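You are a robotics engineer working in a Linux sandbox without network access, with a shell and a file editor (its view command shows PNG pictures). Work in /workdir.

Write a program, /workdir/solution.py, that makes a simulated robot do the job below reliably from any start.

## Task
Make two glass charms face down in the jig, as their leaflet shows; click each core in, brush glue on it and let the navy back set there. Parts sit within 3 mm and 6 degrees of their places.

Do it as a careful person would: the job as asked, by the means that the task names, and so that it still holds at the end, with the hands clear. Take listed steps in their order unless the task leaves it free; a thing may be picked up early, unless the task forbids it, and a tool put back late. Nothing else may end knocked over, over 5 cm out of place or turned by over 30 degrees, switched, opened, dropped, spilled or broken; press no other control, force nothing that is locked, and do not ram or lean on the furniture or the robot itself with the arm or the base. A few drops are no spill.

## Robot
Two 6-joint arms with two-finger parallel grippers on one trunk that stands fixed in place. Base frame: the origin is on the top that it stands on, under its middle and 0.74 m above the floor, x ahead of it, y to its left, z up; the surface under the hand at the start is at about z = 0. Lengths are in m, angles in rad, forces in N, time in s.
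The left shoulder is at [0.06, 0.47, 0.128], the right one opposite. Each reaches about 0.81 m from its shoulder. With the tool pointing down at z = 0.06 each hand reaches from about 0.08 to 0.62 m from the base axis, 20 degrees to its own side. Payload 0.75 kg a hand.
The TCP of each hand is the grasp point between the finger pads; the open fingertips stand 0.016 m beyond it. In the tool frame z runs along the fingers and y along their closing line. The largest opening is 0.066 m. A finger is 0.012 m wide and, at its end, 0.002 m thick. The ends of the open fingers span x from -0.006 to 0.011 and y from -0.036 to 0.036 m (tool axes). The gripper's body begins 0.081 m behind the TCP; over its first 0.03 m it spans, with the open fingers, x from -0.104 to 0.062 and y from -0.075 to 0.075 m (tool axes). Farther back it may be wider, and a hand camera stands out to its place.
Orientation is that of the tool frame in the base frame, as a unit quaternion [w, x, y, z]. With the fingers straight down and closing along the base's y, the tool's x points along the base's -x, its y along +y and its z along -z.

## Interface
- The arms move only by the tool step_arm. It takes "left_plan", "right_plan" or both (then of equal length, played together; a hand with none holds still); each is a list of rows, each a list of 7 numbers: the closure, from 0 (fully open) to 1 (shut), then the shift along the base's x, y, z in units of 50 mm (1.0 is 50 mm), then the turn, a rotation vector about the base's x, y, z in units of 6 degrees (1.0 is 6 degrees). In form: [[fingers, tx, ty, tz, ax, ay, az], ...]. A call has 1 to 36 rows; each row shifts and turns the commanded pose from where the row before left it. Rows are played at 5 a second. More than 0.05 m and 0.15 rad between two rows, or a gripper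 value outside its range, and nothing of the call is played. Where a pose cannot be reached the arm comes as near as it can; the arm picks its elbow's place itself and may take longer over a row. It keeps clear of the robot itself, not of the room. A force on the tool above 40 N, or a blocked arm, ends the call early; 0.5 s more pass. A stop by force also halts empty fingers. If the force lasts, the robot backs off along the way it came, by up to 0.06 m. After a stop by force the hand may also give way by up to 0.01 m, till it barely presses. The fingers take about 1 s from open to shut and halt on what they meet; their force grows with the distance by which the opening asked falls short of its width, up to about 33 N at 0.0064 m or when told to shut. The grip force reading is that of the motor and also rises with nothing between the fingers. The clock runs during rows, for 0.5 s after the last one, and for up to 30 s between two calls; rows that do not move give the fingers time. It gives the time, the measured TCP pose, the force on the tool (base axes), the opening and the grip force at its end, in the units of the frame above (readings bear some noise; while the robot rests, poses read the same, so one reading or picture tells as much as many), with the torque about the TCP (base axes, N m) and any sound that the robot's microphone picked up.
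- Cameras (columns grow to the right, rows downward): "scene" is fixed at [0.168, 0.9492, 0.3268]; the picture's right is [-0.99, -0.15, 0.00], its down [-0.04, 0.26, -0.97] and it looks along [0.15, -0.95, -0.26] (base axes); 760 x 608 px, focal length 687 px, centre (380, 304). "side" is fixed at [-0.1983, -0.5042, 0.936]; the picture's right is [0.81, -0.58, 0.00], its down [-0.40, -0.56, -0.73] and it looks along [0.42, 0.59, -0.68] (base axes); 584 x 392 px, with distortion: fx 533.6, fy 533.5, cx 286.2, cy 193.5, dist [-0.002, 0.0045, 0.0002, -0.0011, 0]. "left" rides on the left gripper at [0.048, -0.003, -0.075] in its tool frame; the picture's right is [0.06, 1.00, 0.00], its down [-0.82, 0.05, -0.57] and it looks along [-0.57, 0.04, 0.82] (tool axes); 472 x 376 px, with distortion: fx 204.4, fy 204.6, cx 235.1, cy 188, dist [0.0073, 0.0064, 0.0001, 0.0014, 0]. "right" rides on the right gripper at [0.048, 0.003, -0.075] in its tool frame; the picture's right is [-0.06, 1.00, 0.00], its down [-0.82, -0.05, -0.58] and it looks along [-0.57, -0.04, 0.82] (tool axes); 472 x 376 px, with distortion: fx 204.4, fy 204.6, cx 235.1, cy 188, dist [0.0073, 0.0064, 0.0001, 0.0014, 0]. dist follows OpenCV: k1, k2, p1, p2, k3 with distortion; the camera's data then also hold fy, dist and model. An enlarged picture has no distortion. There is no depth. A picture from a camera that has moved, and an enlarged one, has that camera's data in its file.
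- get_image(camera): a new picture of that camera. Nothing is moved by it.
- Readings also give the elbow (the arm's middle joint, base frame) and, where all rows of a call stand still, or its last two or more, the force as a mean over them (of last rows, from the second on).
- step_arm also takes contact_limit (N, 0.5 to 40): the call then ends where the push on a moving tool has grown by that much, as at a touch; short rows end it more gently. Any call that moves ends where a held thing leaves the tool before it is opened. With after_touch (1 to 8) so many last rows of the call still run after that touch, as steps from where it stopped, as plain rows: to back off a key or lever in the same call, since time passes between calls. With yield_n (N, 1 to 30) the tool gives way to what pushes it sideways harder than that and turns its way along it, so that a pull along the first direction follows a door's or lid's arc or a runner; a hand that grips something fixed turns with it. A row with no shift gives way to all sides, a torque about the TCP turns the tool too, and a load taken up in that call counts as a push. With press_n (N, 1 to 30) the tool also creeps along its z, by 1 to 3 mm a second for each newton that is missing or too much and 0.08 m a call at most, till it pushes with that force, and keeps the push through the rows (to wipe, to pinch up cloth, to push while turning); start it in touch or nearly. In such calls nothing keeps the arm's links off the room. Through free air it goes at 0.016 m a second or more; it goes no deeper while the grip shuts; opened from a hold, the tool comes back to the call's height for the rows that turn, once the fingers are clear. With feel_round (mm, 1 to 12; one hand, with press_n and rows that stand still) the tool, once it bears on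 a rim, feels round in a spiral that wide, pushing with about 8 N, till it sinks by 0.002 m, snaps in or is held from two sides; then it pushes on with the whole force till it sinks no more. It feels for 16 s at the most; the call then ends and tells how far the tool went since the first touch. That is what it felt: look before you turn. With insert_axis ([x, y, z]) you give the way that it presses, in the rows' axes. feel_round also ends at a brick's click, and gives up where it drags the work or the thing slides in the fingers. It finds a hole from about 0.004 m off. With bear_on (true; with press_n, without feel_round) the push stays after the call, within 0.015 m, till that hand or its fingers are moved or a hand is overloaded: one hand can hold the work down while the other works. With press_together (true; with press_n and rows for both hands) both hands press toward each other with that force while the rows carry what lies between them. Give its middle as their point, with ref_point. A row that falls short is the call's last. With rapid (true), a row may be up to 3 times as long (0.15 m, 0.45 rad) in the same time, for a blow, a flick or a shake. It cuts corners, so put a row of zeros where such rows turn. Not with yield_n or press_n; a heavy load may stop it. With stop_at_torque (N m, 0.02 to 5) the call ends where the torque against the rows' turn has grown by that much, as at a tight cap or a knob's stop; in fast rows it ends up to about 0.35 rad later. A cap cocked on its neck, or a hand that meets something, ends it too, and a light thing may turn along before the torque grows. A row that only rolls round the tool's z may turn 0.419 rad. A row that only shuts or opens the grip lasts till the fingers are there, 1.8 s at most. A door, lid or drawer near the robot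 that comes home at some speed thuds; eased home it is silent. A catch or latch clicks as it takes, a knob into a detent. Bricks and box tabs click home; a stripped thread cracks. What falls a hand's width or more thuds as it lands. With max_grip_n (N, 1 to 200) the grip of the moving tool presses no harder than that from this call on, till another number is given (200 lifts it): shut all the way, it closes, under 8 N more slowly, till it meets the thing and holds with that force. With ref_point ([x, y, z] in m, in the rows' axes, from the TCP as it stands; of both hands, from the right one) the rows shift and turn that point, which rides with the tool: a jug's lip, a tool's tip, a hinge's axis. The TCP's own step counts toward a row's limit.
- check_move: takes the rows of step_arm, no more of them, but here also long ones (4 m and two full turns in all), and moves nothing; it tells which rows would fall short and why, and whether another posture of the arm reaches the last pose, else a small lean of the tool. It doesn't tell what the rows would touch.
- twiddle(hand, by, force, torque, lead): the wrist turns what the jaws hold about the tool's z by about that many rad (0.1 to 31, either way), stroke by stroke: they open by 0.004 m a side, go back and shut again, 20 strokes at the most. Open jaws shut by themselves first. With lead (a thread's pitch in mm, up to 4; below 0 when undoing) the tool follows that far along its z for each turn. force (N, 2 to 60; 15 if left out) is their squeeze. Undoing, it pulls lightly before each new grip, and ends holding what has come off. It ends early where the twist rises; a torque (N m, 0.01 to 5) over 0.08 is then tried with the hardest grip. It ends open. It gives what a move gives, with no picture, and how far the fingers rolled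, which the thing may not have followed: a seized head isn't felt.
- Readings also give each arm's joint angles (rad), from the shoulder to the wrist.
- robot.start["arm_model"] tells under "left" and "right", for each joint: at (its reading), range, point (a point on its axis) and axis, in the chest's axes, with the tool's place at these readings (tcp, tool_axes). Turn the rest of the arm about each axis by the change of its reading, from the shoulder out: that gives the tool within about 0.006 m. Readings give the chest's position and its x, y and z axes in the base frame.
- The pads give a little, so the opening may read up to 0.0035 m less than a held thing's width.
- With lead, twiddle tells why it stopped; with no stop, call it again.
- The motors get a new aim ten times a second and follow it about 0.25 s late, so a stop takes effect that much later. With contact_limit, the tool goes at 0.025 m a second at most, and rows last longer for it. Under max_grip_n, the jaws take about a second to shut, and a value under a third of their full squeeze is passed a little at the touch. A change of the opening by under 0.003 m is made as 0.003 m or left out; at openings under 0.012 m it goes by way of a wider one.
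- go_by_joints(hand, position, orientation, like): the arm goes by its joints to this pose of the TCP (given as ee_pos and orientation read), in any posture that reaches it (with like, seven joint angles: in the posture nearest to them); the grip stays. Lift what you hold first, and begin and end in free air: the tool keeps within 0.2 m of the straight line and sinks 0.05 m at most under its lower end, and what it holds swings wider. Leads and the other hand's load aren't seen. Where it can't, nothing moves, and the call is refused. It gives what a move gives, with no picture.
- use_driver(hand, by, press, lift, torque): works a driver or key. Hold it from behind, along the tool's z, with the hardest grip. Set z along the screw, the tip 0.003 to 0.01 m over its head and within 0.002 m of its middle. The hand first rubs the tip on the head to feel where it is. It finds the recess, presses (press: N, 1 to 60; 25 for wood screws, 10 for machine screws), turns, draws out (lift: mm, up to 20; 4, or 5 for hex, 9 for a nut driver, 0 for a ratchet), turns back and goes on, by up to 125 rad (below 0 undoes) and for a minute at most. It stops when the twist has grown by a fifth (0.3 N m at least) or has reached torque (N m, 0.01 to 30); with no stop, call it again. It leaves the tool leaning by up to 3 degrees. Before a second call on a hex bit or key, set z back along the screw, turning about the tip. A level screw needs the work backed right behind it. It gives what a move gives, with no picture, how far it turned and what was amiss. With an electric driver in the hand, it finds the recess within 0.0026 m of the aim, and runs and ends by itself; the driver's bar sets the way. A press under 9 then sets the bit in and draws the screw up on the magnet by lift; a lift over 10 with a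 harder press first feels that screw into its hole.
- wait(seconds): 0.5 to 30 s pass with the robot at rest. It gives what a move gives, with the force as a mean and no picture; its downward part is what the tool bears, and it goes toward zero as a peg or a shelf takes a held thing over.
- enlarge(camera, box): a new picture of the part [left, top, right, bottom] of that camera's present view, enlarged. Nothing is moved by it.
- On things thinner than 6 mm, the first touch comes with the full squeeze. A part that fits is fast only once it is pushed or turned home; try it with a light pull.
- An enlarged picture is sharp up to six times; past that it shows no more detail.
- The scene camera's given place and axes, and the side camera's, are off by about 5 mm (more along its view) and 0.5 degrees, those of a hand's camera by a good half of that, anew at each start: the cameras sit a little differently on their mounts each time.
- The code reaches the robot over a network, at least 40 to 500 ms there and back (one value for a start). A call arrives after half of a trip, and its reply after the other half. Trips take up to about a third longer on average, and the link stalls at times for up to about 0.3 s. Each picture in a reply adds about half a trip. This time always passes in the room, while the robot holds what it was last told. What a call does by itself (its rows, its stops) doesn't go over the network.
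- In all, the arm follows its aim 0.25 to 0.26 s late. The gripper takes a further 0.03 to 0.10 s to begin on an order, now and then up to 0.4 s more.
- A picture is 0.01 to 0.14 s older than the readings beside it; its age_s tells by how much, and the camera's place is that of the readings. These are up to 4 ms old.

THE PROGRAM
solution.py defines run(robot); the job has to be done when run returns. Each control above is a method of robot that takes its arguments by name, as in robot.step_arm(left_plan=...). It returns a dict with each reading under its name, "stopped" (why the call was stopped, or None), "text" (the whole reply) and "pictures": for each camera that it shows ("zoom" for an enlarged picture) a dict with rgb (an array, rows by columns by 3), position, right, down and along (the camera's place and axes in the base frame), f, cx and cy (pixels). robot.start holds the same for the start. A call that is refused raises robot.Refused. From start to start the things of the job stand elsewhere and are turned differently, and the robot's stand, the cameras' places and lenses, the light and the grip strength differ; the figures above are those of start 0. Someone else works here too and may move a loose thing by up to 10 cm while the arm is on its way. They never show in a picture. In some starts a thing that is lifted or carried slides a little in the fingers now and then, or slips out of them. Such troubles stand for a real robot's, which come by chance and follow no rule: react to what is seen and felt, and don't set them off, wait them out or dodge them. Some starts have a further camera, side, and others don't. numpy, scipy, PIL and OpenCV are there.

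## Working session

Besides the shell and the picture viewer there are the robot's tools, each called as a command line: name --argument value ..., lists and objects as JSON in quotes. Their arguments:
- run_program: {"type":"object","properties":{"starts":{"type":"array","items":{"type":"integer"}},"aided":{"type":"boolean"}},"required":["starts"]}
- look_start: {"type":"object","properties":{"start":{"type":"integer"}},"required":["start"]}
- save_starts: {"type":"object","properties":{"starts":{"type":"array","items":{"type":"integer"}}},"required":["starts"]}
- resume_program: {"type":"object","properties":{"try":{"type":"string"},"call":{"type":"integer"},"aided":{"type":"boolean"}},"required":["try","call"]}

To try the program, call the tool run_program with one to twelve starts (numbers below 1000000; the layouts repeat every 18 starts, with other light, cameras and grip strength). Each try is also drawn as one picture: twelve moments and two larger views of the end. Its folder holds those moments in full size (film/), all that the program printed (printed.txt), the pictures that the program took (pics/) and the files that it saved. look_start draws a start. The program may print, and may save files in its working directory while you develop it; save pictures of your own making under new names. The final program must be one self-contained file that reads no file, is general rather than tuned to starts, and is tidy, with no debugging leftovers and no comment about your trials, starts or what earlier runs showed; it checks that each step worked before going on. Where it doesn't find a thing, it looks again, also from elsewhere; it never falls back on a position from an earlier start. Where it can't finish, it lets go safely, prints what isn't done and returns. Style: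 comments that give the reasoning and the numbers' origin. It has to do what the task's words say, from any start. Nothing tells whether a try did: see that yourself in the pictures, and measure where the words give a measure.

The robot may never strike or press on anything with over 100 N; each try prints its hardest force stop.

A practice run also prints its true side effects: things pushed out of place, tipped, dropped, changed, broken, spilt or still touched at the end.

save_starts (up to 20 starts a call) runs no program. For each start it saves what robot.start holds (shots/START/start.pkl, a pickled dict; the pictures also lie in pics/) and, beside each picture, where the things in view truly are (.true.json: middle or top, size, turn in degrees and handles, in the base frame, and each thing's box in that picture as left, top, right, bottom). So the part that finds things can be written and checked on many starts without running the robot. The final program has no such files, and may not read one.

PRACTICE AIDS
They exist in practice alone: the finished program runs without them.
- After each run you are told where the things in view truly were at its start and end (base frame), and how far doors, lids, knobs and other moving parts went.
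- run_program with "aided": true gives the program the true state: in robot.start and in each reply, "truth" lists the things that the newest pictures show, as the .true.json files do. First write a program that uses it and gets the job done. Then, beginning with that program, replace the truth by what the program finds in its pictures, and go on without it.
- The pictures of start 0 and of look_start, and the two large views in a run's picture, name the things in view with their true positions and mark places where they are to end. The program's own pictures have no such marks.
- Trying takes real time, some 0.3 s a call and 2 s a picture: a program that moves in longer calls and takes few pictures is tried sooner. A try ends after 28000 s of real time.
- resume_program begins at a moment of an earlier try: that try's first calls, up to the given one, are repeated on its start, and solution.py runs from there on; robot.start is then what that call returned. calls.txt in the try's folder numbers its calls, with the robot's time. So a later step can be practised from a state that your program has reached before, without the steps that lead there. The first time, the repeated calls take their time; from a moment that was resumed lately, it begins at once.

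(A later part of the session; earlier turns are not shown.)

```bash
cd /workdir && cat src/60_bench.py
```

```text
# ---------------------------------------------------------------- the bench

SIDES = (1, -1)     # the left and the right nest, each with its board
SIDE_NAMES = {1: "left", -1: "right"}
HOVER = 35 * MM


def note(*_): pass  # dev
class Bench:
    """The left arm, what it knows of the things on the table, and its ways between them."""

    def __init__(self, robot):
        self.robot, self.arm = robot, Arm(robot)
        self.jig, self.leaflet, self.boards = None, None, {}
        self.table_edge = flat(-1, 0, 0)                # it is looked for only if it is needed
        self.stacks = {side: [] for side in SIDES}      # what lies on each nest
        self.lying = {}                                 # (part, side): where it was last seen
        self.unsure = set()                             # those of them that need a close look
        self.flipped = set()                            # those that lie upside down
        self.held = None                                # the held part with its side, and its pose in the tool frame
        self.brush = None                               # its pose in the tool frame while it is held
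        self.flowers = None                             # the print of a back that lay on its stand

    def nest(self, side, jig=None):
        return (jig or self.jig) @ flat(0, side * NEST_Y, NEST_TOP)

    def stand(self, disc, side):
        return self.boards[side] @ Pose(p=disc.place(side))

    def on_stand(self, disc, side):
        pose = self.lying.get((disc, side))
        return pose is not None and np.linalg.norm(pose.p - self.stand(disc, side).p) < 8 * MM

    def ground(self, point):
        """The place under a point, on a board or else on the table."""
        on_board = any((np.abs(board.inverse() @ point)[:2] < [0.1075, 0.07]).all() for board in self.boards.values())
        return np.r_[point[:2], BOARD_TOP * on_board]

    def looks(self, part, side):
        """The kind of part whose outline this one shows: upside down, each card looks like the other."""
        return CARDS[part is PICTURE] if part in CARDS and (part, side) in self.flipped else part

    def fixed(self):
        """What can't be moved, beginning with the table, the trunk with its foot, and the arm's own foot."""
        found = [Block(self.table_edge @ flat(1, 0, 0), (1000, 1000), 0, 0), Block(Pose(), (0, 0), 32, 1000),
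                 Block(Pose(), (0, 0), 59, 85), Block(flat(*self.arm.chain.points[0][:2], 0), (0, 0), 84, 170)]
        if self.leaflet:
            found.append(Slope(self.leaflet))
        if self.jig:
            found += [Block(self.jig, (40, 80), 0, 12), Block(self.jig, (12, 104), 0, 7)]
            for side in SIDES:
                found.append(Block(self.nest(side), (0, 0), 30, 0))
                found += [Block(self.nest(side).shifted(self.jig.R @ pin), (0, 0), 2, 6) for pin in PINS]
                if self.stacks[side]:
                    found.append(Block(self.nest(side), (0, 0), 21.5, 7.8))
        return found

    def fixtures(self):
        """All that stands on the table, but for the loose parts."""
        found = self.fixed()
        for side, board in self.boards.items():
            found.append(Block(board, (107.5, 70), 0, 8))
            found += [Block(self.stand(disc, side), (0, 0), 16.3 if disc is GLASS else 12, 0) for disc in DISCS]
            if side > 0:
                found.append(Block(board @ SAMPLE_ON_BOARD, (0, 0), 25, 25))
            else:
                found.append(Block(board @ BRUSH_ON_BOARD, (0, 0), 19, 46))
                if self.brush is None:
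                    found.append(Block(board @ BRUSH_ON_BOARD, (0, 0), 12, 124))
        return found

    def obstacles(self, but=None, spare=0):
        return self.fixtures() + [Block(pose, (0, 0), part.radius / MM + spare, part.height / MM)
                                  for (part, side), pose in self.lying.items() if (part, side) != but]

    # -------- moving about

    def raised(self, pose, height):
        """The angles for a pose lifted to a height, leaning outward as far as the reach needs, or None."""
        axis = unit(np.cross(pose.p - self.arm.chain.points[0], Z))
        for lean in np.arange(0, 41, 4) * DEG:
            q = self.arm.angles(Pose(turn(axis * lean) @ pose.R, (*pose.p[:2], max(height, pose.p[2]))))
            if q is not None:
                return q
        return None

    def go(self, goal):
        """Up, across and down to a pose in free air, over the lowest way that is clear."""
        arm, obstacles = self.arm, self.obstacles()
        points = np.vstack([finger_points(arm.gap), BODY_POINTS])
        if self.brush:
            points = np.vstack([points, self.brush @ (np.linspace(BRUSH_TIP, BRUSH_TOP, 12)[:, None] * Z)])
        start = arm.hand
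        # Near the trunk or the leaflet the hand has no room to turn; then it does so closer to its shoulder.
        roomy = arm.chain.points[0] * [1, 1, 0] + [0.11, -0.22, 0]
        for detour in ([], [Pose(start.R, roomy), Pose(goal.R, roomy)]):
            for height in (0.06, 0.09, 0.13, 0.17, 0.21, 0.26):
                up = [arm.q] + [self.raised(start, z) for z in np.arange(height, start.p[2], -0.04)[::-1]]
                down = [self.raised(goal, z) for z in [*np.arange(height, goal.p[2], -0.04), 0]]
                across = [up[-1]] + [self.raised(pose, height) for pose in detour] + [down[0]]
                if any(q is None for q in up + across + down):
                    continue
                room = [clearance(obstacles, arm.model.hand(q) @ points)
                        for a, b in zip(across, across[1:]) for q in np.linspace(a, b, 25)]
                # The arm trails and sags by up to 15 mm on its way.
                if min(room) > max(min(25 * MM, room[0] - 3 * MM, room[-1] - 3 * MM), 15 * MM):
                    return arm.follow(up + across[1:-1] + down)
        raise Trouble("there is no clear way")

    def hover(self, goal):
        """Comes to rest at a pose; a second short move takes out the first one's 2 degrees of lag."""
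        arm, above = self.arm, goal.shifted(10 * MM * Z)
        if arm.angles(above) is None:
            raise Trouble("a place is out of reach")
        if np.linalg.norm(arm.hand.p - goal.p) > 0.04 or np.linalg.norm(turn_between(arm.hand.R, goal.R)) > 0.3:
            self.go(above)
        arm.follow([arm.q, arm.angles(above)])
        arm.come_down(goal.p - arm.hand.p)

    def possible(self, goal, gap, obstacles, margin, elbow=0.7):
        """Whether the hand can come down to this pose, with the fingers clear by a margin."""
        return (clearance(obstacles, goal @ finger_points(gap)) >= margin
                and clearance(obstacles, goal @ BODY_POINTS) >= 12 * MM
                and self.arm.angles(goal, elbow) is not None
                and self.arm.angles(goal.shifted((HOVER + 15 * MM) * Z)) is not None)

    def orientations(self, place, swing=0):
        """Headings and leans for the tool at a place, the easiest first."""
        heading = self.arm.outward(place) + swing * DEG
        options = sorted(((yaw, lean) for yaw in range(-180, 180, 15) for lean in range(-35, 46, 5)),
                         key=lambda o: abs(o[0]) / 40 + abs(o[1]) / 5)
        return [(heading + yaw * DEG, lean * DEG) for yaw, lean in options]

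    def look_at(self, place, width, swing=0):
        """A picture of so wide a stretch, from as near and as straight above as there is room for."""
        arm, obstacles = self.arm, self.obstacles()
        if arm.closure:
            arm.open(rows=2)
        for distance in width / 2 + np.array([0, 0.04, 0.09]):
            for yaw, lean in self.orientations(place, swing):
                R = pointing(yaw, lean)
                goal = Pose(R, place - R @ (FINGERTIPS + distance * Z))
                if (clearance(obstacles, goal @ np.vstack([finger_points(arm.OPEN), BODY_POINTS])) > 20 * MM
                        and arm.angles(goal, 0.75) is not None):
                    self.go(goal)
                    return arm.look(place, width)
        raise Trouble("there is no room to look at a place")

    # -------- getting to know the table

    def prepare(self):
        """Parks the right arm, learns the left arm's errors and finds the things."""
        right = read_pose(self.robot.start, "right").p
        if right[1] > -0.3:
            way = np.array([0.33, -0.40, 0.26]) - right
            rows = int(np.linalg.norm(way) / 0.03) + 1
            self.robot.step_arm(right_plan=[[0, *(way / rows / (50 * MM)).tolist(), 0, 0, 0]] * rows)
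        self.arm.open(rows=1)
        views = self.survey()
        calibration = Calibration(self.arm.model)
        self.learn_at_jig(calibration, views)
        # The boards lie far apart, so they show how the arm's foot is tilted.
        things = {side: calibration.add_thing(self.find_board(views, side, DISCS)) for side in SIDES}
        for view in views:
            for thing, outline in [(0, jig_outline)] + [(thing, board_outline) for thing in things.values()]:
                if np.linalg.norm(view.camera.p - calibration.pose(thing).p) < 0.45:
                    calibration.add_view(thing, view, outline, calibration.pose(thing), spread(2, 2, 0.7, 1))
        calibration.adjust(2, 2)
        # Edges are found to a few tenths of a pixel; a larger misfit means a wrong model.
        if calibration.adjust(0.3) > 0.3:
            raise Trouble("the pictures of the jig and the boards don't agree")
        self.jig = calibration.pose(0)
        self.boards = {side: calibration.pose(thing) for side, thing in things.items()}
        self.lying = {(disc, side): self.stand(disc, side) for disc in DISCS for side in SIDES}
        note("cal", calibration.x, self.jig.R, self.jig.p)  # dev
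        self.find_leaflet(views)
        self.find_bezels(views)
        note("state", self)  # dev

    def survey(self):
        views = []
        for x, y, z, lean in SURVEY:
            self.go(Pose(pointing(0, lean * DEG), (x, y, z)))
            views.append(self.arm.look())
        return views

    def learn_at_jig(self, calibration, views):
        arm = self.arm
        found = [Map([view], NEST_TOP, TOP_LOW, TOP_HIGH, 4 * MM).match(
            jig_drawing, 0.1, np.arange(-90, 90, 6) * DEG) for view in views]
        self.jig, score = max(found, key=lambda f: f[1])
        if score < 0.55:
            raise Trouble("the jig isn't in sight")
        calibration.add_thing(self.jig)
        for yaw, lean, distance in JIG_LOOKS:
            middle = self.jig @ (NEST_TOP * Z)
            camera = pointing(self.jig.yaw + yaw * DEG, lean * DEG) @ arm.model.mount.R
            goal = Pose(camera, middle - distance * camera[:, 2]) @ arm.model.mount.inverse()
            if arm.angles(goal) is None:
                continue
            self.go(goal)
            view = arm.look(middle, 0.2)
            guess, _ = Map([view], NEST_TOP, middle - 0.13, middle + 0.13, 1.5 * MM).match(
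                jig_drawing, 0.1, self.jig.yaw + np.arange(-12, 13, 3) * DEG)
            if calibration.add_view(0, view, jig_outline, guess, spread(5, 5, 2, 2)):
                calibration.adjust(3, 2)
                self.jig = calibration.pose(0)
        if len(calibration.edges) < len(JIG_LOOKS) / 2:
            raise Trouble("the jig isn't seen well enough")
        calibration.add_fingers(arm.look(arm.hand @ (5 * MM * Z), 0.075))

    def find_board(self, views, side, discs, where=lambda points: True):
        plan = Map(views, 8 * MM, TOP_LOW, TOP_HIGH, 3 * MM)
        board, score = plan.match(board_drawing(side, discs), 0.136, np.arange(-180, 180, 6) * DEG, where(plan.points))
        if score < 0.45:
            raise Trouble("a board isn't in sight")
        nearest = sorted(views, key=lambda view: np.linalg.norm(view.camera.p - board.p))[:3]
        return Fit(nearest, board_outline, board, spread(3, 0, 0, 2.5)).pose

    def find_boards_again(self):
        """Someone may have moved a board, with what lies on it."""
        views = self.survey()
        for side, old in self.boards.items():
            discs = [disc for disc in DISCS if self.on_stand(disc, side)]
            new = self.find_board(views, side, discs, lambda points: np.linalg.norm(points - old.p, axis=-1) < 0.15)
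            # An emptied board looks the same when turned round.
            if abs(wrap(new.yaw - old.yaw)) > np.pi / 2:
                new = new @ flat(0, 0, 0, np.pi)
            print("board", side, (new.p - old.p) * 1e3, round(wrap(new.yaw - old.yaw) / DEG))  # dev
            self.boards[side] = new
            for disc in discs:
                self.lying[disc, side] = self.stand(disc, side)

    def find_leaflet(self, views):
        """It stands behind the jig."""
        plan = Map(views, 0, TOP_LOW, TOP_HIGH, 3 * MM)
        self.leaflet, score = plan.match(leaflet_drawing, 0.201, np.arange(-30, 31, 2) * DEG,
                                         plan.points[..., 0] > self.jig.p[0] + 0.05)
        if score < 0.5:
            raise Trouble("the leaflet isn't in sight")

    def find_ledges(self, place):
        """Poses on the edge of the top at a place, with their x axes pointing inward."""
        if place[2] > 0:
            board = min(self.boards.values(), key=lambda board: np.linalg.norm(board.p - place))
            return [board @ flat(0, 0, BOARD_TOP, quarter * np.pi / 2) @ flat(-out * MM, along * MM, 0)
                    for quarter, (out, half) in enumerate([(107.5, 70), (70, 107.5)] * 2)
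                    for along in np.arange(35 - half, half - 34, 10)]
        # The table's near edge is free midway between the trunk and the arm's foot.
        middle = np.array([-0.06, self.arm.chain.points[0][1] / 2, 0])
        plan = Map([self.look_at(middle, 0.22)], 0, middle - [0.12, 0.09, 0], middle + [0.1, 0.09, 0], 1 * MM)
        note("pic")  # dev
        edge, score = plan.match(table_edge_drawing, 0.06, np.arange(-8, 9) * DEG,
                                 np.abs(plan.points[..., 1] - middle[1]) < 2 * MM)
        print("  table edge", edge.p * 1e3, round(edge.yaw / DEG), round(score, 2))  # dev
        if score < 0.6:
            raise Trouble("the table's edge isn't in sight")
        self.table_edge = edge
        return [edge]

    def unclaimed(self, points, but, apart):
        """Which of these places lie before the leaflet and apart from the round things that are known."""
        known = [pose.p for key, pose in self.lying.items() if key != but]
        known += [self.nest(side).p for side in SIDES if self.stacks[side] or but is None]
        # No disc stays on the sample's dome or on the brush, but their rims pass for one up to 10 mm beside them.
        rounded = [self.boards[1] @ SAMPLE_ON_BOARD.p, self.boards[-1] @ BRUSH_ON_BOARD.p]
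        free = (self.leaflet.inverse() @ points)[..., 0] < -15 * MM
        for place, least in [(place, apart) for place in known] + [(place, max(apart, 15 * MM)) for place in rounded]:
            free &= np.linalg.norm((points - place)[..., :2], axis=-1) > least
        return free

    def find_bezels(self, views):
        """The two likeliest places; a close look will tell whether bezels lie there."""
        plan = Map(views, 5 * MM, TOP_LOW, TOP_HIGH, 1.5 * MM)
        where, found = self.unclaimed(plan.points, None, 22 * MM), []
        for _ in SIDES:
            found.append(plan.match(bezel_drawing, 0.029, [0], where)[0])
            where &= np.linalg.norm(plan.points - found[-1].p, axis=-1) > 30 * MM
        for side, bezel in zip(SIDES, sorted(found, key=lambda bezel: -bezel.p[1])):
            self.lying[BEZEL, side] = bezel
            self.unsure.add((BEZEL, side))

    def find_turn(self, part, views, pose, within=180):
        """The pose turned as a bezel's tab or a back's print shows it, or None if they aren't seen.

        The other discs look the same however they are turned.
        """
        if part is BEZEL:
            pose, contrast = find_tab(views, pose, within)
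            # Half hidden by a finger it scores about 0.35, and seems turned by some degrees.
            return pose if contrast > (0.45 if self.held else 0.2) else None
        if part is BACK and self.flowers is not None:
            found = [find_print(view, pose, self.flowers, within) for view in views]
            pose, correlation = max(found, key=lambda f: f[1])
            print("  print", round(correlation, 2))  # dev
            return pose if correlation > 0.4 else None
        return pose

    def rested(self, part, pose, view):
        """A picture tells the distance least well, so a rim that seems just over or in its top is put on that."""
        gap, ray = pose.p[2] - part.radius * np.sin(pose.slant) - self.ground(pose.p)[2], view.camera.p - pose.p
        return pose.shifted(-gap * ray / ray[2]) if -4.5 * MM < gap < 2.5 * MM else pose

    def examine(self, part, side, place):
        """Looks at a place from two sides; if the part lies there, notes its pose and which side is up."""
        key, flipped = (part, side), False
        views = [self.look_at(place * [1, 1, 0] + 10 * MM * Z, 0.11, swing) for swing in (30, -30)]
        fits = {kind: max((fit_resting([view], kind, place) for view in views), key=lambda fit: fit.support)
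                for kind in (CARDS if part in CARDS else [part])}
        fit = max(fits.values(), key=lambda fit: fit.support)
        height = fit.pose.p[2] - self.ground(fit.pose.p)[2]
        if part in CARDS:
            kind = BACK if is_printed(fit) else PICTURE
            fit, flipped = fits[kind], kind is not part
        elif part is CORE:
            flipped = not has_hub(fit)
        elif part is GLASS:
            # It looks the same either way, but on a flat top its dome holds the rim 5 mm up.
            flipped = height < 3.3 * MM or (height > 8 * MM and key in self.flipped)
        note("fits", fit)  # dev
        print("  examine", part.name, fit.pose.p * 1e3, round(fit.pose.slant / DEG), round(fit.support, 2), "flipped" * bool(flipped))  # dev
        # Where the turn can't be seen, it most likely is what it was.
        pose = fit.pose @ flat(0, 0, 0, self.lying[key].yaw - fit.pose.yaw)
        if not flipped:
            pose = self.find_turn(part, views, pose)
        # A smaller ring, such as an empty stand, passes for a disc that lies under the table's top.
        if fit.support < 0.72 or pose is None or pose.p[2] < -4 * MM or not self.unclaimed(pose.p, key, 8 * MM):
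            return False
        self.lying[key] = self.rested(part, pose, fit.views[0])
        self.unsure.discard(key)
        self.flipped = self.flipped - {key} | ({key} if flipped else set())
        return True

    def search(self, part, side):
        """Looks for a part where it was, then around there, then over the whole work top."""
        last = self.lying[part, side].p * [1, 1, 0]
        if self.examine(part, side, last):
            return
        self.find_boards_again()
        grid = [np.array([x, y, 0]) for x in (0.14, 0.27, 0.40) for y in np.arange(-0.12, 0.53, 0.128)]
        grid.sort(key=lambda middle: np.linalg.norm(middle - last))
        # A plain disc scores over 0.8 and a printed one about 0.5; faint rings come last but for those nearby.
        looks = [(self.lying[part, side].p * [1, 1, 0], 0.35), *((m, 0.5) for m in grid), *((m, 0.35) for m in grid)]
        tried = []
        for middle, faintest in looks:
            view = self.look_at(middle, 0.22)
            note("pic")  # dev
            plans = [Map([view], z, middle - 0.12, middle + 0.12, 0.7 * MM) for z in (3 * MM, 11 * MM, 20 * MM)]
            scores = np.stack([plan.rings(part.radius) for plan in plans])
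            points = np.stack([plan.points for plan in plans])
            scores *= self.unclaimed(points, (part, side), 10 * MM)
            for _ in range(4):
                for place in tried:
                    scores *= np.linalg.norm((points - place)[..., :2], axis=-1) > 12 * MM
                print("  ring", points.reshape(-1, 3)[scores.argmax()] * 1e3, scores.max().round(2))  # dev
                if scores.max() < faintest:
                    break
                tried.append(points.reshape(-1, 3)[scores.argmax()])
                if self.examine(part, side, tried[-1]):
                    return
        raise Lost(f"the {SIDE_NAMES[side]} {part.name} is nowhere to be seen")
```

```bash
cd /workdir && cat src/10_core.py
```

```text
from itertools import product

import cv2
import numpy as np
from scipy.ndimage import distance_transform_edt, gaussian_filter1d, maximum_filter1d, uniform_filter1d
from scipy.spatial.transform import Rotation

MM = 0.001
DEG = np.pi / 180
X, Y, Z = np.eye(3)


# ---------------------------------------------------------------- geometry

def unit(v):
    v = np.asarray(v, float)
    return v / np.linalg.norm(v, axis=-1, keepdims=True)


def wrap(angle):
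    return (angle + np.pi) % (2 * np.pi) - np.pi


def turn(vector):
    """The rotation matrix of a rotation vector."""
    return cv2.Rodrigues(np.array(vector, float))[0]


def turn_between(first, second):
    """The rotation vector, in base axes, that takes one orientation to another."""
    return Rotation.from_matrix(second @ first.T).as_rotvec()


class Pose:
    """A frame: the orientation R and the origin p. `a @ b` chains frames or maps points."""

    def __init__(self, R=np.eye(3), p=(0, 0, 0)):
        self.R, self.p = R, np.array(p, float)

    def __matmul__(self, other):
        if isinstance(other, Pose):
            return Pose(self.R @ other.R, self.R @ other.p + self.p)
        return np.asarray(other) @ self.R.T + self.p

    def inverse(self):
        return Pose(self.R.T, -self.R.T @ self.p)

    def shifted(self, by):
        return Pose(self.R, self.p + by)

    def nudged(self, x):
        """Shifted by x[:3] and turned about its own origin by x[3:], both in base axes."""
        return Pose(turn(x[3:]) @ self.R, self.p + x[:3])

    @property
    def yaw(self):
        return np.arctan2(self.R[1, 0], self.R[0, 0])

    @property
    def slant(self):
        return np.arccos(np.clip(self.R[2, 2], -1, 1))


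def flat(x, y, z, yaw=0.0):
    return Pose(turn(Z * yaw), (x, y, z))


def pointing(yaw, lean):
    """The tool's orientation: fingers down, leaning by `lean` toward the heading `yaw`.

    The closing line stays level, and the hand camera is on the side opposite to `yaw`.
    """
    return turn(Z * yaw) @ turn(-Y * lean) @ np.diag([-1.0, 1, -1])


def least_squares(misfit, sigma, softness, start=None, rounds=5):
    """Gauss-Newton with a prior of width `sigma` about zero.

    Misfits beyond `softness` count less and less (Cauchy), as they are mostly wrong matches.
    """
    sigma = np.asarray(sigma, float)
    x = np.zeros(len(sigma)) if start is None else start / sigma
    for _ in range(rounds):
        r = misfit(x * sigma)
        J = np.stack([misfit((x + 1e-3 * e) * sigma) - r for e in np.eye(len(x))], 1) / 1e-3
        step = np.zeros(len(x))
        for _ in range(3):
            w = 1 / (1 + ((r + J @ step) / softness) ** 2) / softness ** 2
            H = J.T @ (w[:, None] * J) + np.eye(len(x))
            step = -np.linalg.solve(H, J.T @ (w * r) + x)
        x = x + step
    return x * sigma


class Chain:
    """The six joints of an arm, from robot.start["arm_model"]."""

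    def __init__(self, start, hand):
        model, chest = start["arm_model"][hand], np.array(start["chest position"])
        ranges = np.array(model["range"])
        self.used = ranges[:, 1] > ranges[:, 0]
        self.low, self.high = ranges[self.used].T
        self.at = np.array(model["at"])[self.used]
        self.points = np.array(model["point"])[self.used] + chest
        self.axes = unit(np.array(model["axis"])[self.used])
        self.tool = Pose(Rotation.from_matrix(np.array(model["tool_axes"]).T).as_matrix(),
                         model["tcp"] + chest)

    def links(self, q):
        """The tool's pose, and each joint's axis and point, at the angles q."""
        frame, axes, points = Pose(), [], []
        for axis, point, angle in zip(self.axes, self.points, q - self.at):
            axes.append(frame.R @ axis)
            points.append(frame @ point)
            R = turn(axis * angle)
            frame = frame @ Pose(R, point - R @ point)
        return frame @ self.tool, np.array(axes), np.array(points)

    def forward(self, q):
        return self.links(q)[0]

    def inverse(self, goal, q):
        """The angles near q that put the tool at `goal`, or None if there are none."""
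        q = np.array(q, float)
        for _ in range(40):
            tool, axes, points = self.links(q)
            error = np.r_[goal.p - tool.p, turn_between(tool.R, goal.R)]
            if np.abs(error).max() < 1e-6:
                return q
            J = np.vstack([np.cross(axes, tool.p - points).T, axes.T])
            step = np.linalg.solve(J.T @ J + 1e-6 * np.eye(6), J.T @ error)
            q += step / max(1, np.abs(step).max() / 0.3)
        return None

    def refined(self, tool, q):
        """Read angles are rounded more coarsely than the read pose; this makes them agree."""
        finer = self.inverse(tool, q)
        return q if finer is None else finer


class Model:
    """Where the hand and its camera truly are when the motors read certain angles.

    The readings are wrong by a constant angle at each joint, the arm's foot isn't quite level
    and the camera sits a little off its mount. `errors` holds the camera's shift and turn (6),
    the angles of joints 2 to 6 and the foot's tilt (2). An error of joint 1 would turn
    everything alike, so it doesn't matter.
    """
    # The robot's description gives about 3 mm and 0.3 degrees for the camera, and up to
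    # 6 degrees for the hand; most of that arises in the three light wrist joints.
    SPREAD = np.r_[[3 * MM] * 3, [0.4 * DEG] * 3, [0.4 * DEG] * 2, [3 * DEG] * 3, [0.5 * DEG] * 2]

    def __init__(self, start):
        self.chain = Chain(start, "left")
        self.given_mount = self.chain.tool.inverse() @ given_pose(start["pictures"]["left"])
        self.set(np.zeros(len(self.SPREAD)))

    def set(self, errors):
        pivot, tilt = self.chain.points[0], turn([*errors[11:13], 0])
        self.mount = self.given_mount.nudged(errors[:6])
        self.offsets = np.r_[0, errors[6:11]]
        self.foot = Pose(tilt, pivot - tilt @ pivot)

    def hand(self, q):
        return self.foot @ self.chain.forward(q + self.offsets)

    def camera(self, q):
        return self.hand(q) @ self.mount


def given_pose(picture):
    axes = np.array([picture["right"], picture["down"], picture["along"]]).T
    return Pose(Rotation.from_matrix(axes).as_matrix(), picture["position"])


# ---------------------------------------------------------------- pictures

class View:
    """One picture of the hand camera, with the joint angles and the opening it was taken at."""

    def __init__(self, picture, model, q, gap):
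        self.model, self.gap, self.f = model, gap, picture["f"]
        # The given centre counts from the picture's corner, arrays from the first pixel's middle.
        self.centre = np.array([picture["cx"], picture["cy"]]) - 0.5
        rgb = np.asarray(picture["rgb"])
        if "dist" in picture:
            lens = np.array([[self.f, 0, self.centre[0]], [0, self.f, self.centre[1]], [0, 0, 1]])
            given = lens.copy()
            given[1, 1] = picture["fy"]
            rgb = cv2.undistort(rgb, given, np.array(picture["dist"], float), None, lens)
        self.rgb = cv2.GaussianBlur(rgb.astype(np.float32), (0, 0), 0.9)
        self.size = np.array(rgb.shape[1::-1])
        self.q = model.chain.refined(given_pose(picture) @ model.given_mount.inverse(), q)

    @property
    def camera(self):
        return self.model.camera(self.q)

    @property
    def hand(self):
        return self.model.hand(self.q)

    def pixels(self, camera, points):
        local = (points - camera.p) @ camera.R
        return self.centre + self.f * local[..., :2] / np.maximum(local[..., 2:], 5 * MM)

    def sample(self, uv):
        uv = uv.astype(np.float32)
        return cv2.remap(self.rgb, uv[..., 0], uv[..., 1], cv2.INTER_CUBIC,
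                         borderMode=cv2.BORDER_REPLICATE).clip(0, 255)

    def inside(self, uv, margin=8):
        return ((uv > margin) & (uv < self.size - 1 - margin)).all(-1)

    def free(self, uv, margin=1.5 * MM):
        """Which of these pixels lie in the picture and are not behind a finger."""
        free = self.inside(uv)
        for side in (-1, 1):
            corners = self.pixels(self.model.mount, finger_corners(side, self.gap))
            # The finger fills the angle that its three outline edges enclose.
            middle, hidden = (corners[0] + corners[3]) / 2, True
            for a, b in zip(corners[:-1], corners[1:]):
                across = unit([b[1] - a[1], a[0] - b[0]])
                across *= np.sign((middle - a) @ across)
                hidden = hidden & ((uv - a) @ across > -margin * self.f / 0.1)
            free &= ~hidden
        return free


class Outline:
    """Points on the edges of a thing, in its own frame.

    Each has the edge's direction, a direction across it, and the change of log colour
    expected when crossing that way (zero for any change). Such ratios don't depend on
    exposure or colour cast.
    """

    def __init__(self, points, along, across, change):
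        self.columns = [np.broadcast_to(np.array(c, float), np.shape(points))
                        for c in (points, along, across, change)]
        self.points, self.along, self.across, self.change = self.columns

    def __add__(self, other):
        return Outline(*map(np.concatenate, zip(self.columns, other.columns)))

    def __getitem__(self, chosen):
        return Outline(*(column[chosen] for column in self.columns))

    def __len__(self):
        return len(self.points)

    def placed(self, pose):
        return Outline(pose @ self.points, self.along @ pose.R.T, self.across @ pose.R.T, self.change)

    def facing(self, eye):
        """How much the wall under each point faces the eye, from -1 to 1."""
        return (unit(eye - self.points) * self.across).sum(1)


def spokes(count):
    angles = np.arange(count) * 2 * np.pi / count
    return np.stack([np.cos(angles), np.sin(angles), 0 * angles], 1)


def circle(radius, z, change, count=72):
    out = spokes(count)
    return Outline(radius * out + z * Z, np.cross(Z, out), out, change)


def segment(a, b, across, change, count):
    share = np.linspace(0.1, 0.9, count)[:, None]
    return Outline(a + share * (b - a), unit(b - a), across, change)


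class Matches:
    """For each point of an outline, the edge that a picture shows within `reach` pixels."""
    FAINT = 0.045     # a relative change of colour that mere grain can make

    def __init__(self, view, camera, outline, reach, masked=True):
        uv = view.pixels(camera, outline.points)
        seen = view.free(uv) if masked else view.inside(uv)
        if seen.sum() < 6:
            raise Unseen()
        outline, uv = outline[seen], uv[seen]
        along = unit(view.pixels(camera, outline.points + 1e-4 * outline.along) - uv)
        normals = along[:, ::-1] * [1, -1]
        across = view.pixels(camera, outline.points + 1e-4 * outline.across) - uv
        normals *= np.where((normals * across).sum(1) < 0, -1, 1)[:, None]
        steps = np.arange(-reach - 1.5, reach + 1.6, 0.5)
        line = uv[:, None] + steps[:, None] * normals[:, None]
        # Averaging along the edge takes out the grain.
        colours = sum(view.sample(line + k * along[:, None]) for k in (-1.5, 0, 1.5)) / 3
        level = uniform_filter1d(colours, 17, axis=1, mode="nearest")[:, 2:-2] + 10
        change = (colours[:, 4:] - colours[:, :-4]) / level
        length = np.linalg.norm(outline.change, axis=1)[:, None]
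        score = np.where(length > 0, (change * outline.change[:, None]).sum(2) / (length + 1e-9),
                         0.6 * np.linalg.norm(change, axis=2))
        steps = steps[2:-2]
        peak = (score[:, 1:-1] >= score[:, :-2]) & (score[:, 1:-1] >= score[:, 2:])
        weighed = score[:, 1:-1] * peak * np.exp(-0.5 * (steps[1:-1] / reach) ** 2)
        k, rows = weighed.argmax(1) + 1, np.arange(len(uv))
        before, best, after = (score[rows, k + i] for i in (-1, 0, 1))
        self.found = weighed.max(1) > self.FAINT
        self.shift = self.found * (steps[k] + 0.25 * (before - after) / np.minimum(before - 2 * best + after, -1e-9))
        self.view, self.points, self.uv, self.normals = view, outline.points, uv, normals
        self.steps, self.profile = steps, score.clip(0)

    def moved(self, camera):
        """How many pixels the points move across their edges with another pose of the camera."""
        return ((self.view.pixels(camera, self.points) - self.uv) * self.normals).sum(1)

    def misfit(self, camera):
        return (self.moved(camera) - self.shift) * self.found

    def votes(self, moved, blur, contrast):
        """For each row of point shifts, the sum of the edge strengths that they land on."""
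        profile = maximum_filter1d(np.tanh(self.profile / contrast), 1 + 2 * int(blur), axis=1)
        profile = np.pad(gaussian_filter1d(profile, blur, axis=1), ((0, 0), (1, 1)))
        at = np.clip(np.round((moved - self.steps[0]) * 2).astype(int) + 1, 0, profile.shape[1] - 1)
        return profile[np.arange(len(profile)), at].sum(1)


class Unseen(Exception):
    """Too little of an outline lies in a picture."""


def spread(across, up, tilt, yaw=0.0):
    """How far off a guess may be: mm sideways and up, degrees of tilt and of turn."""
    return np.array([across * MM, across * MM, up * MM, tilt * DEG, tilt * DEG, yaw * DEG]) + 1e-6


class Fit:
    """The pose near `guess` at which a thing's outline lies on the edges in the views.

    `outline` gives the edges that are sharp from an eye's place. Many trial poses vote first,
    so that a pattern or a neighbour's edge can't lead astray; least squares then finish.
    `support` is the share of the outline that has an edge at the end. Edges of more than
    `contrast` count alike.
    """
    TRIALS = np.random.default_rng(0).normal(size=(2500, 6))

    def __init__(self, views, outline, guess, doubt, axes=np.eye(3), contrast=0.2):
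        self.cameras, self.pose, self.support, self.matches = [v.camera for v in views], guess, 0.0, []
        self.views, self.outline, self.contrast = views, outline, contrast
        basis = np.kron(np.eye(2), axes) * doubt
        self.posed = lambda x: guess.nudged(basis @ x)
        try:
            x = self.vote(self.vote(self.vote(np.zeros(6), 1), 0.35), 0.12)
            for reach in (4, 2.5):
                self.match(x, reach)
                x = least_squares(self.misfit, np.ones(6), reach / 4, x, 2)
        except Unseen:
            return
        self.pose = self.posed(x)
        self.on_edge = np.concatenate([m.found for m in self.matches]) & (np.abs(self.misfit(x)) < 1.2)
        self.support = self.on_edge.mean()

    def eyes(self, x):
        back = self.posed(x).inverse()
        return [back @ camera for camera in self.cameras]

    def match(self, x, reach):
        self.matches = [Matches(view, eye, self.outline(eye.p), reach) for view, eye in zip(self.views, self.eyes(x))]

    def misfit(self, x):
        return np.concatenate([m.misfit(eye) for m, eye in zip(self.matches, self.eyes(x))])

    def vote(self, x, width):
        def slopes():
            ahead = [self.eyes(x + 0.01 * e) for e in np.eye(6)]
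            return [np.stack([m.moved(eyes[i]) for eyes in ahead]) / 0.01 for i, m in enumerate(self.matches)]
        self.match(x, 1)
        scatter = width * max(np.linalg.norm(s, axis=0).max() for s in slopes())
        if scatter < 0.7:
            return x
        self.match(x, np.ceil(2.5 * scatter) + 1)
        trials = width * self.TRIALS
        votes = sum(m.votes(trials @ s, max(scatter / 4, 1), self.contrast) for m, s in zip(self.matches, slopes()))
        votes /= sum(len(m.points) for m in self.matches)
        return x + trials[np.argmax(votes - 0.008 * ((x + trials) ** 2).sum(1))]
```

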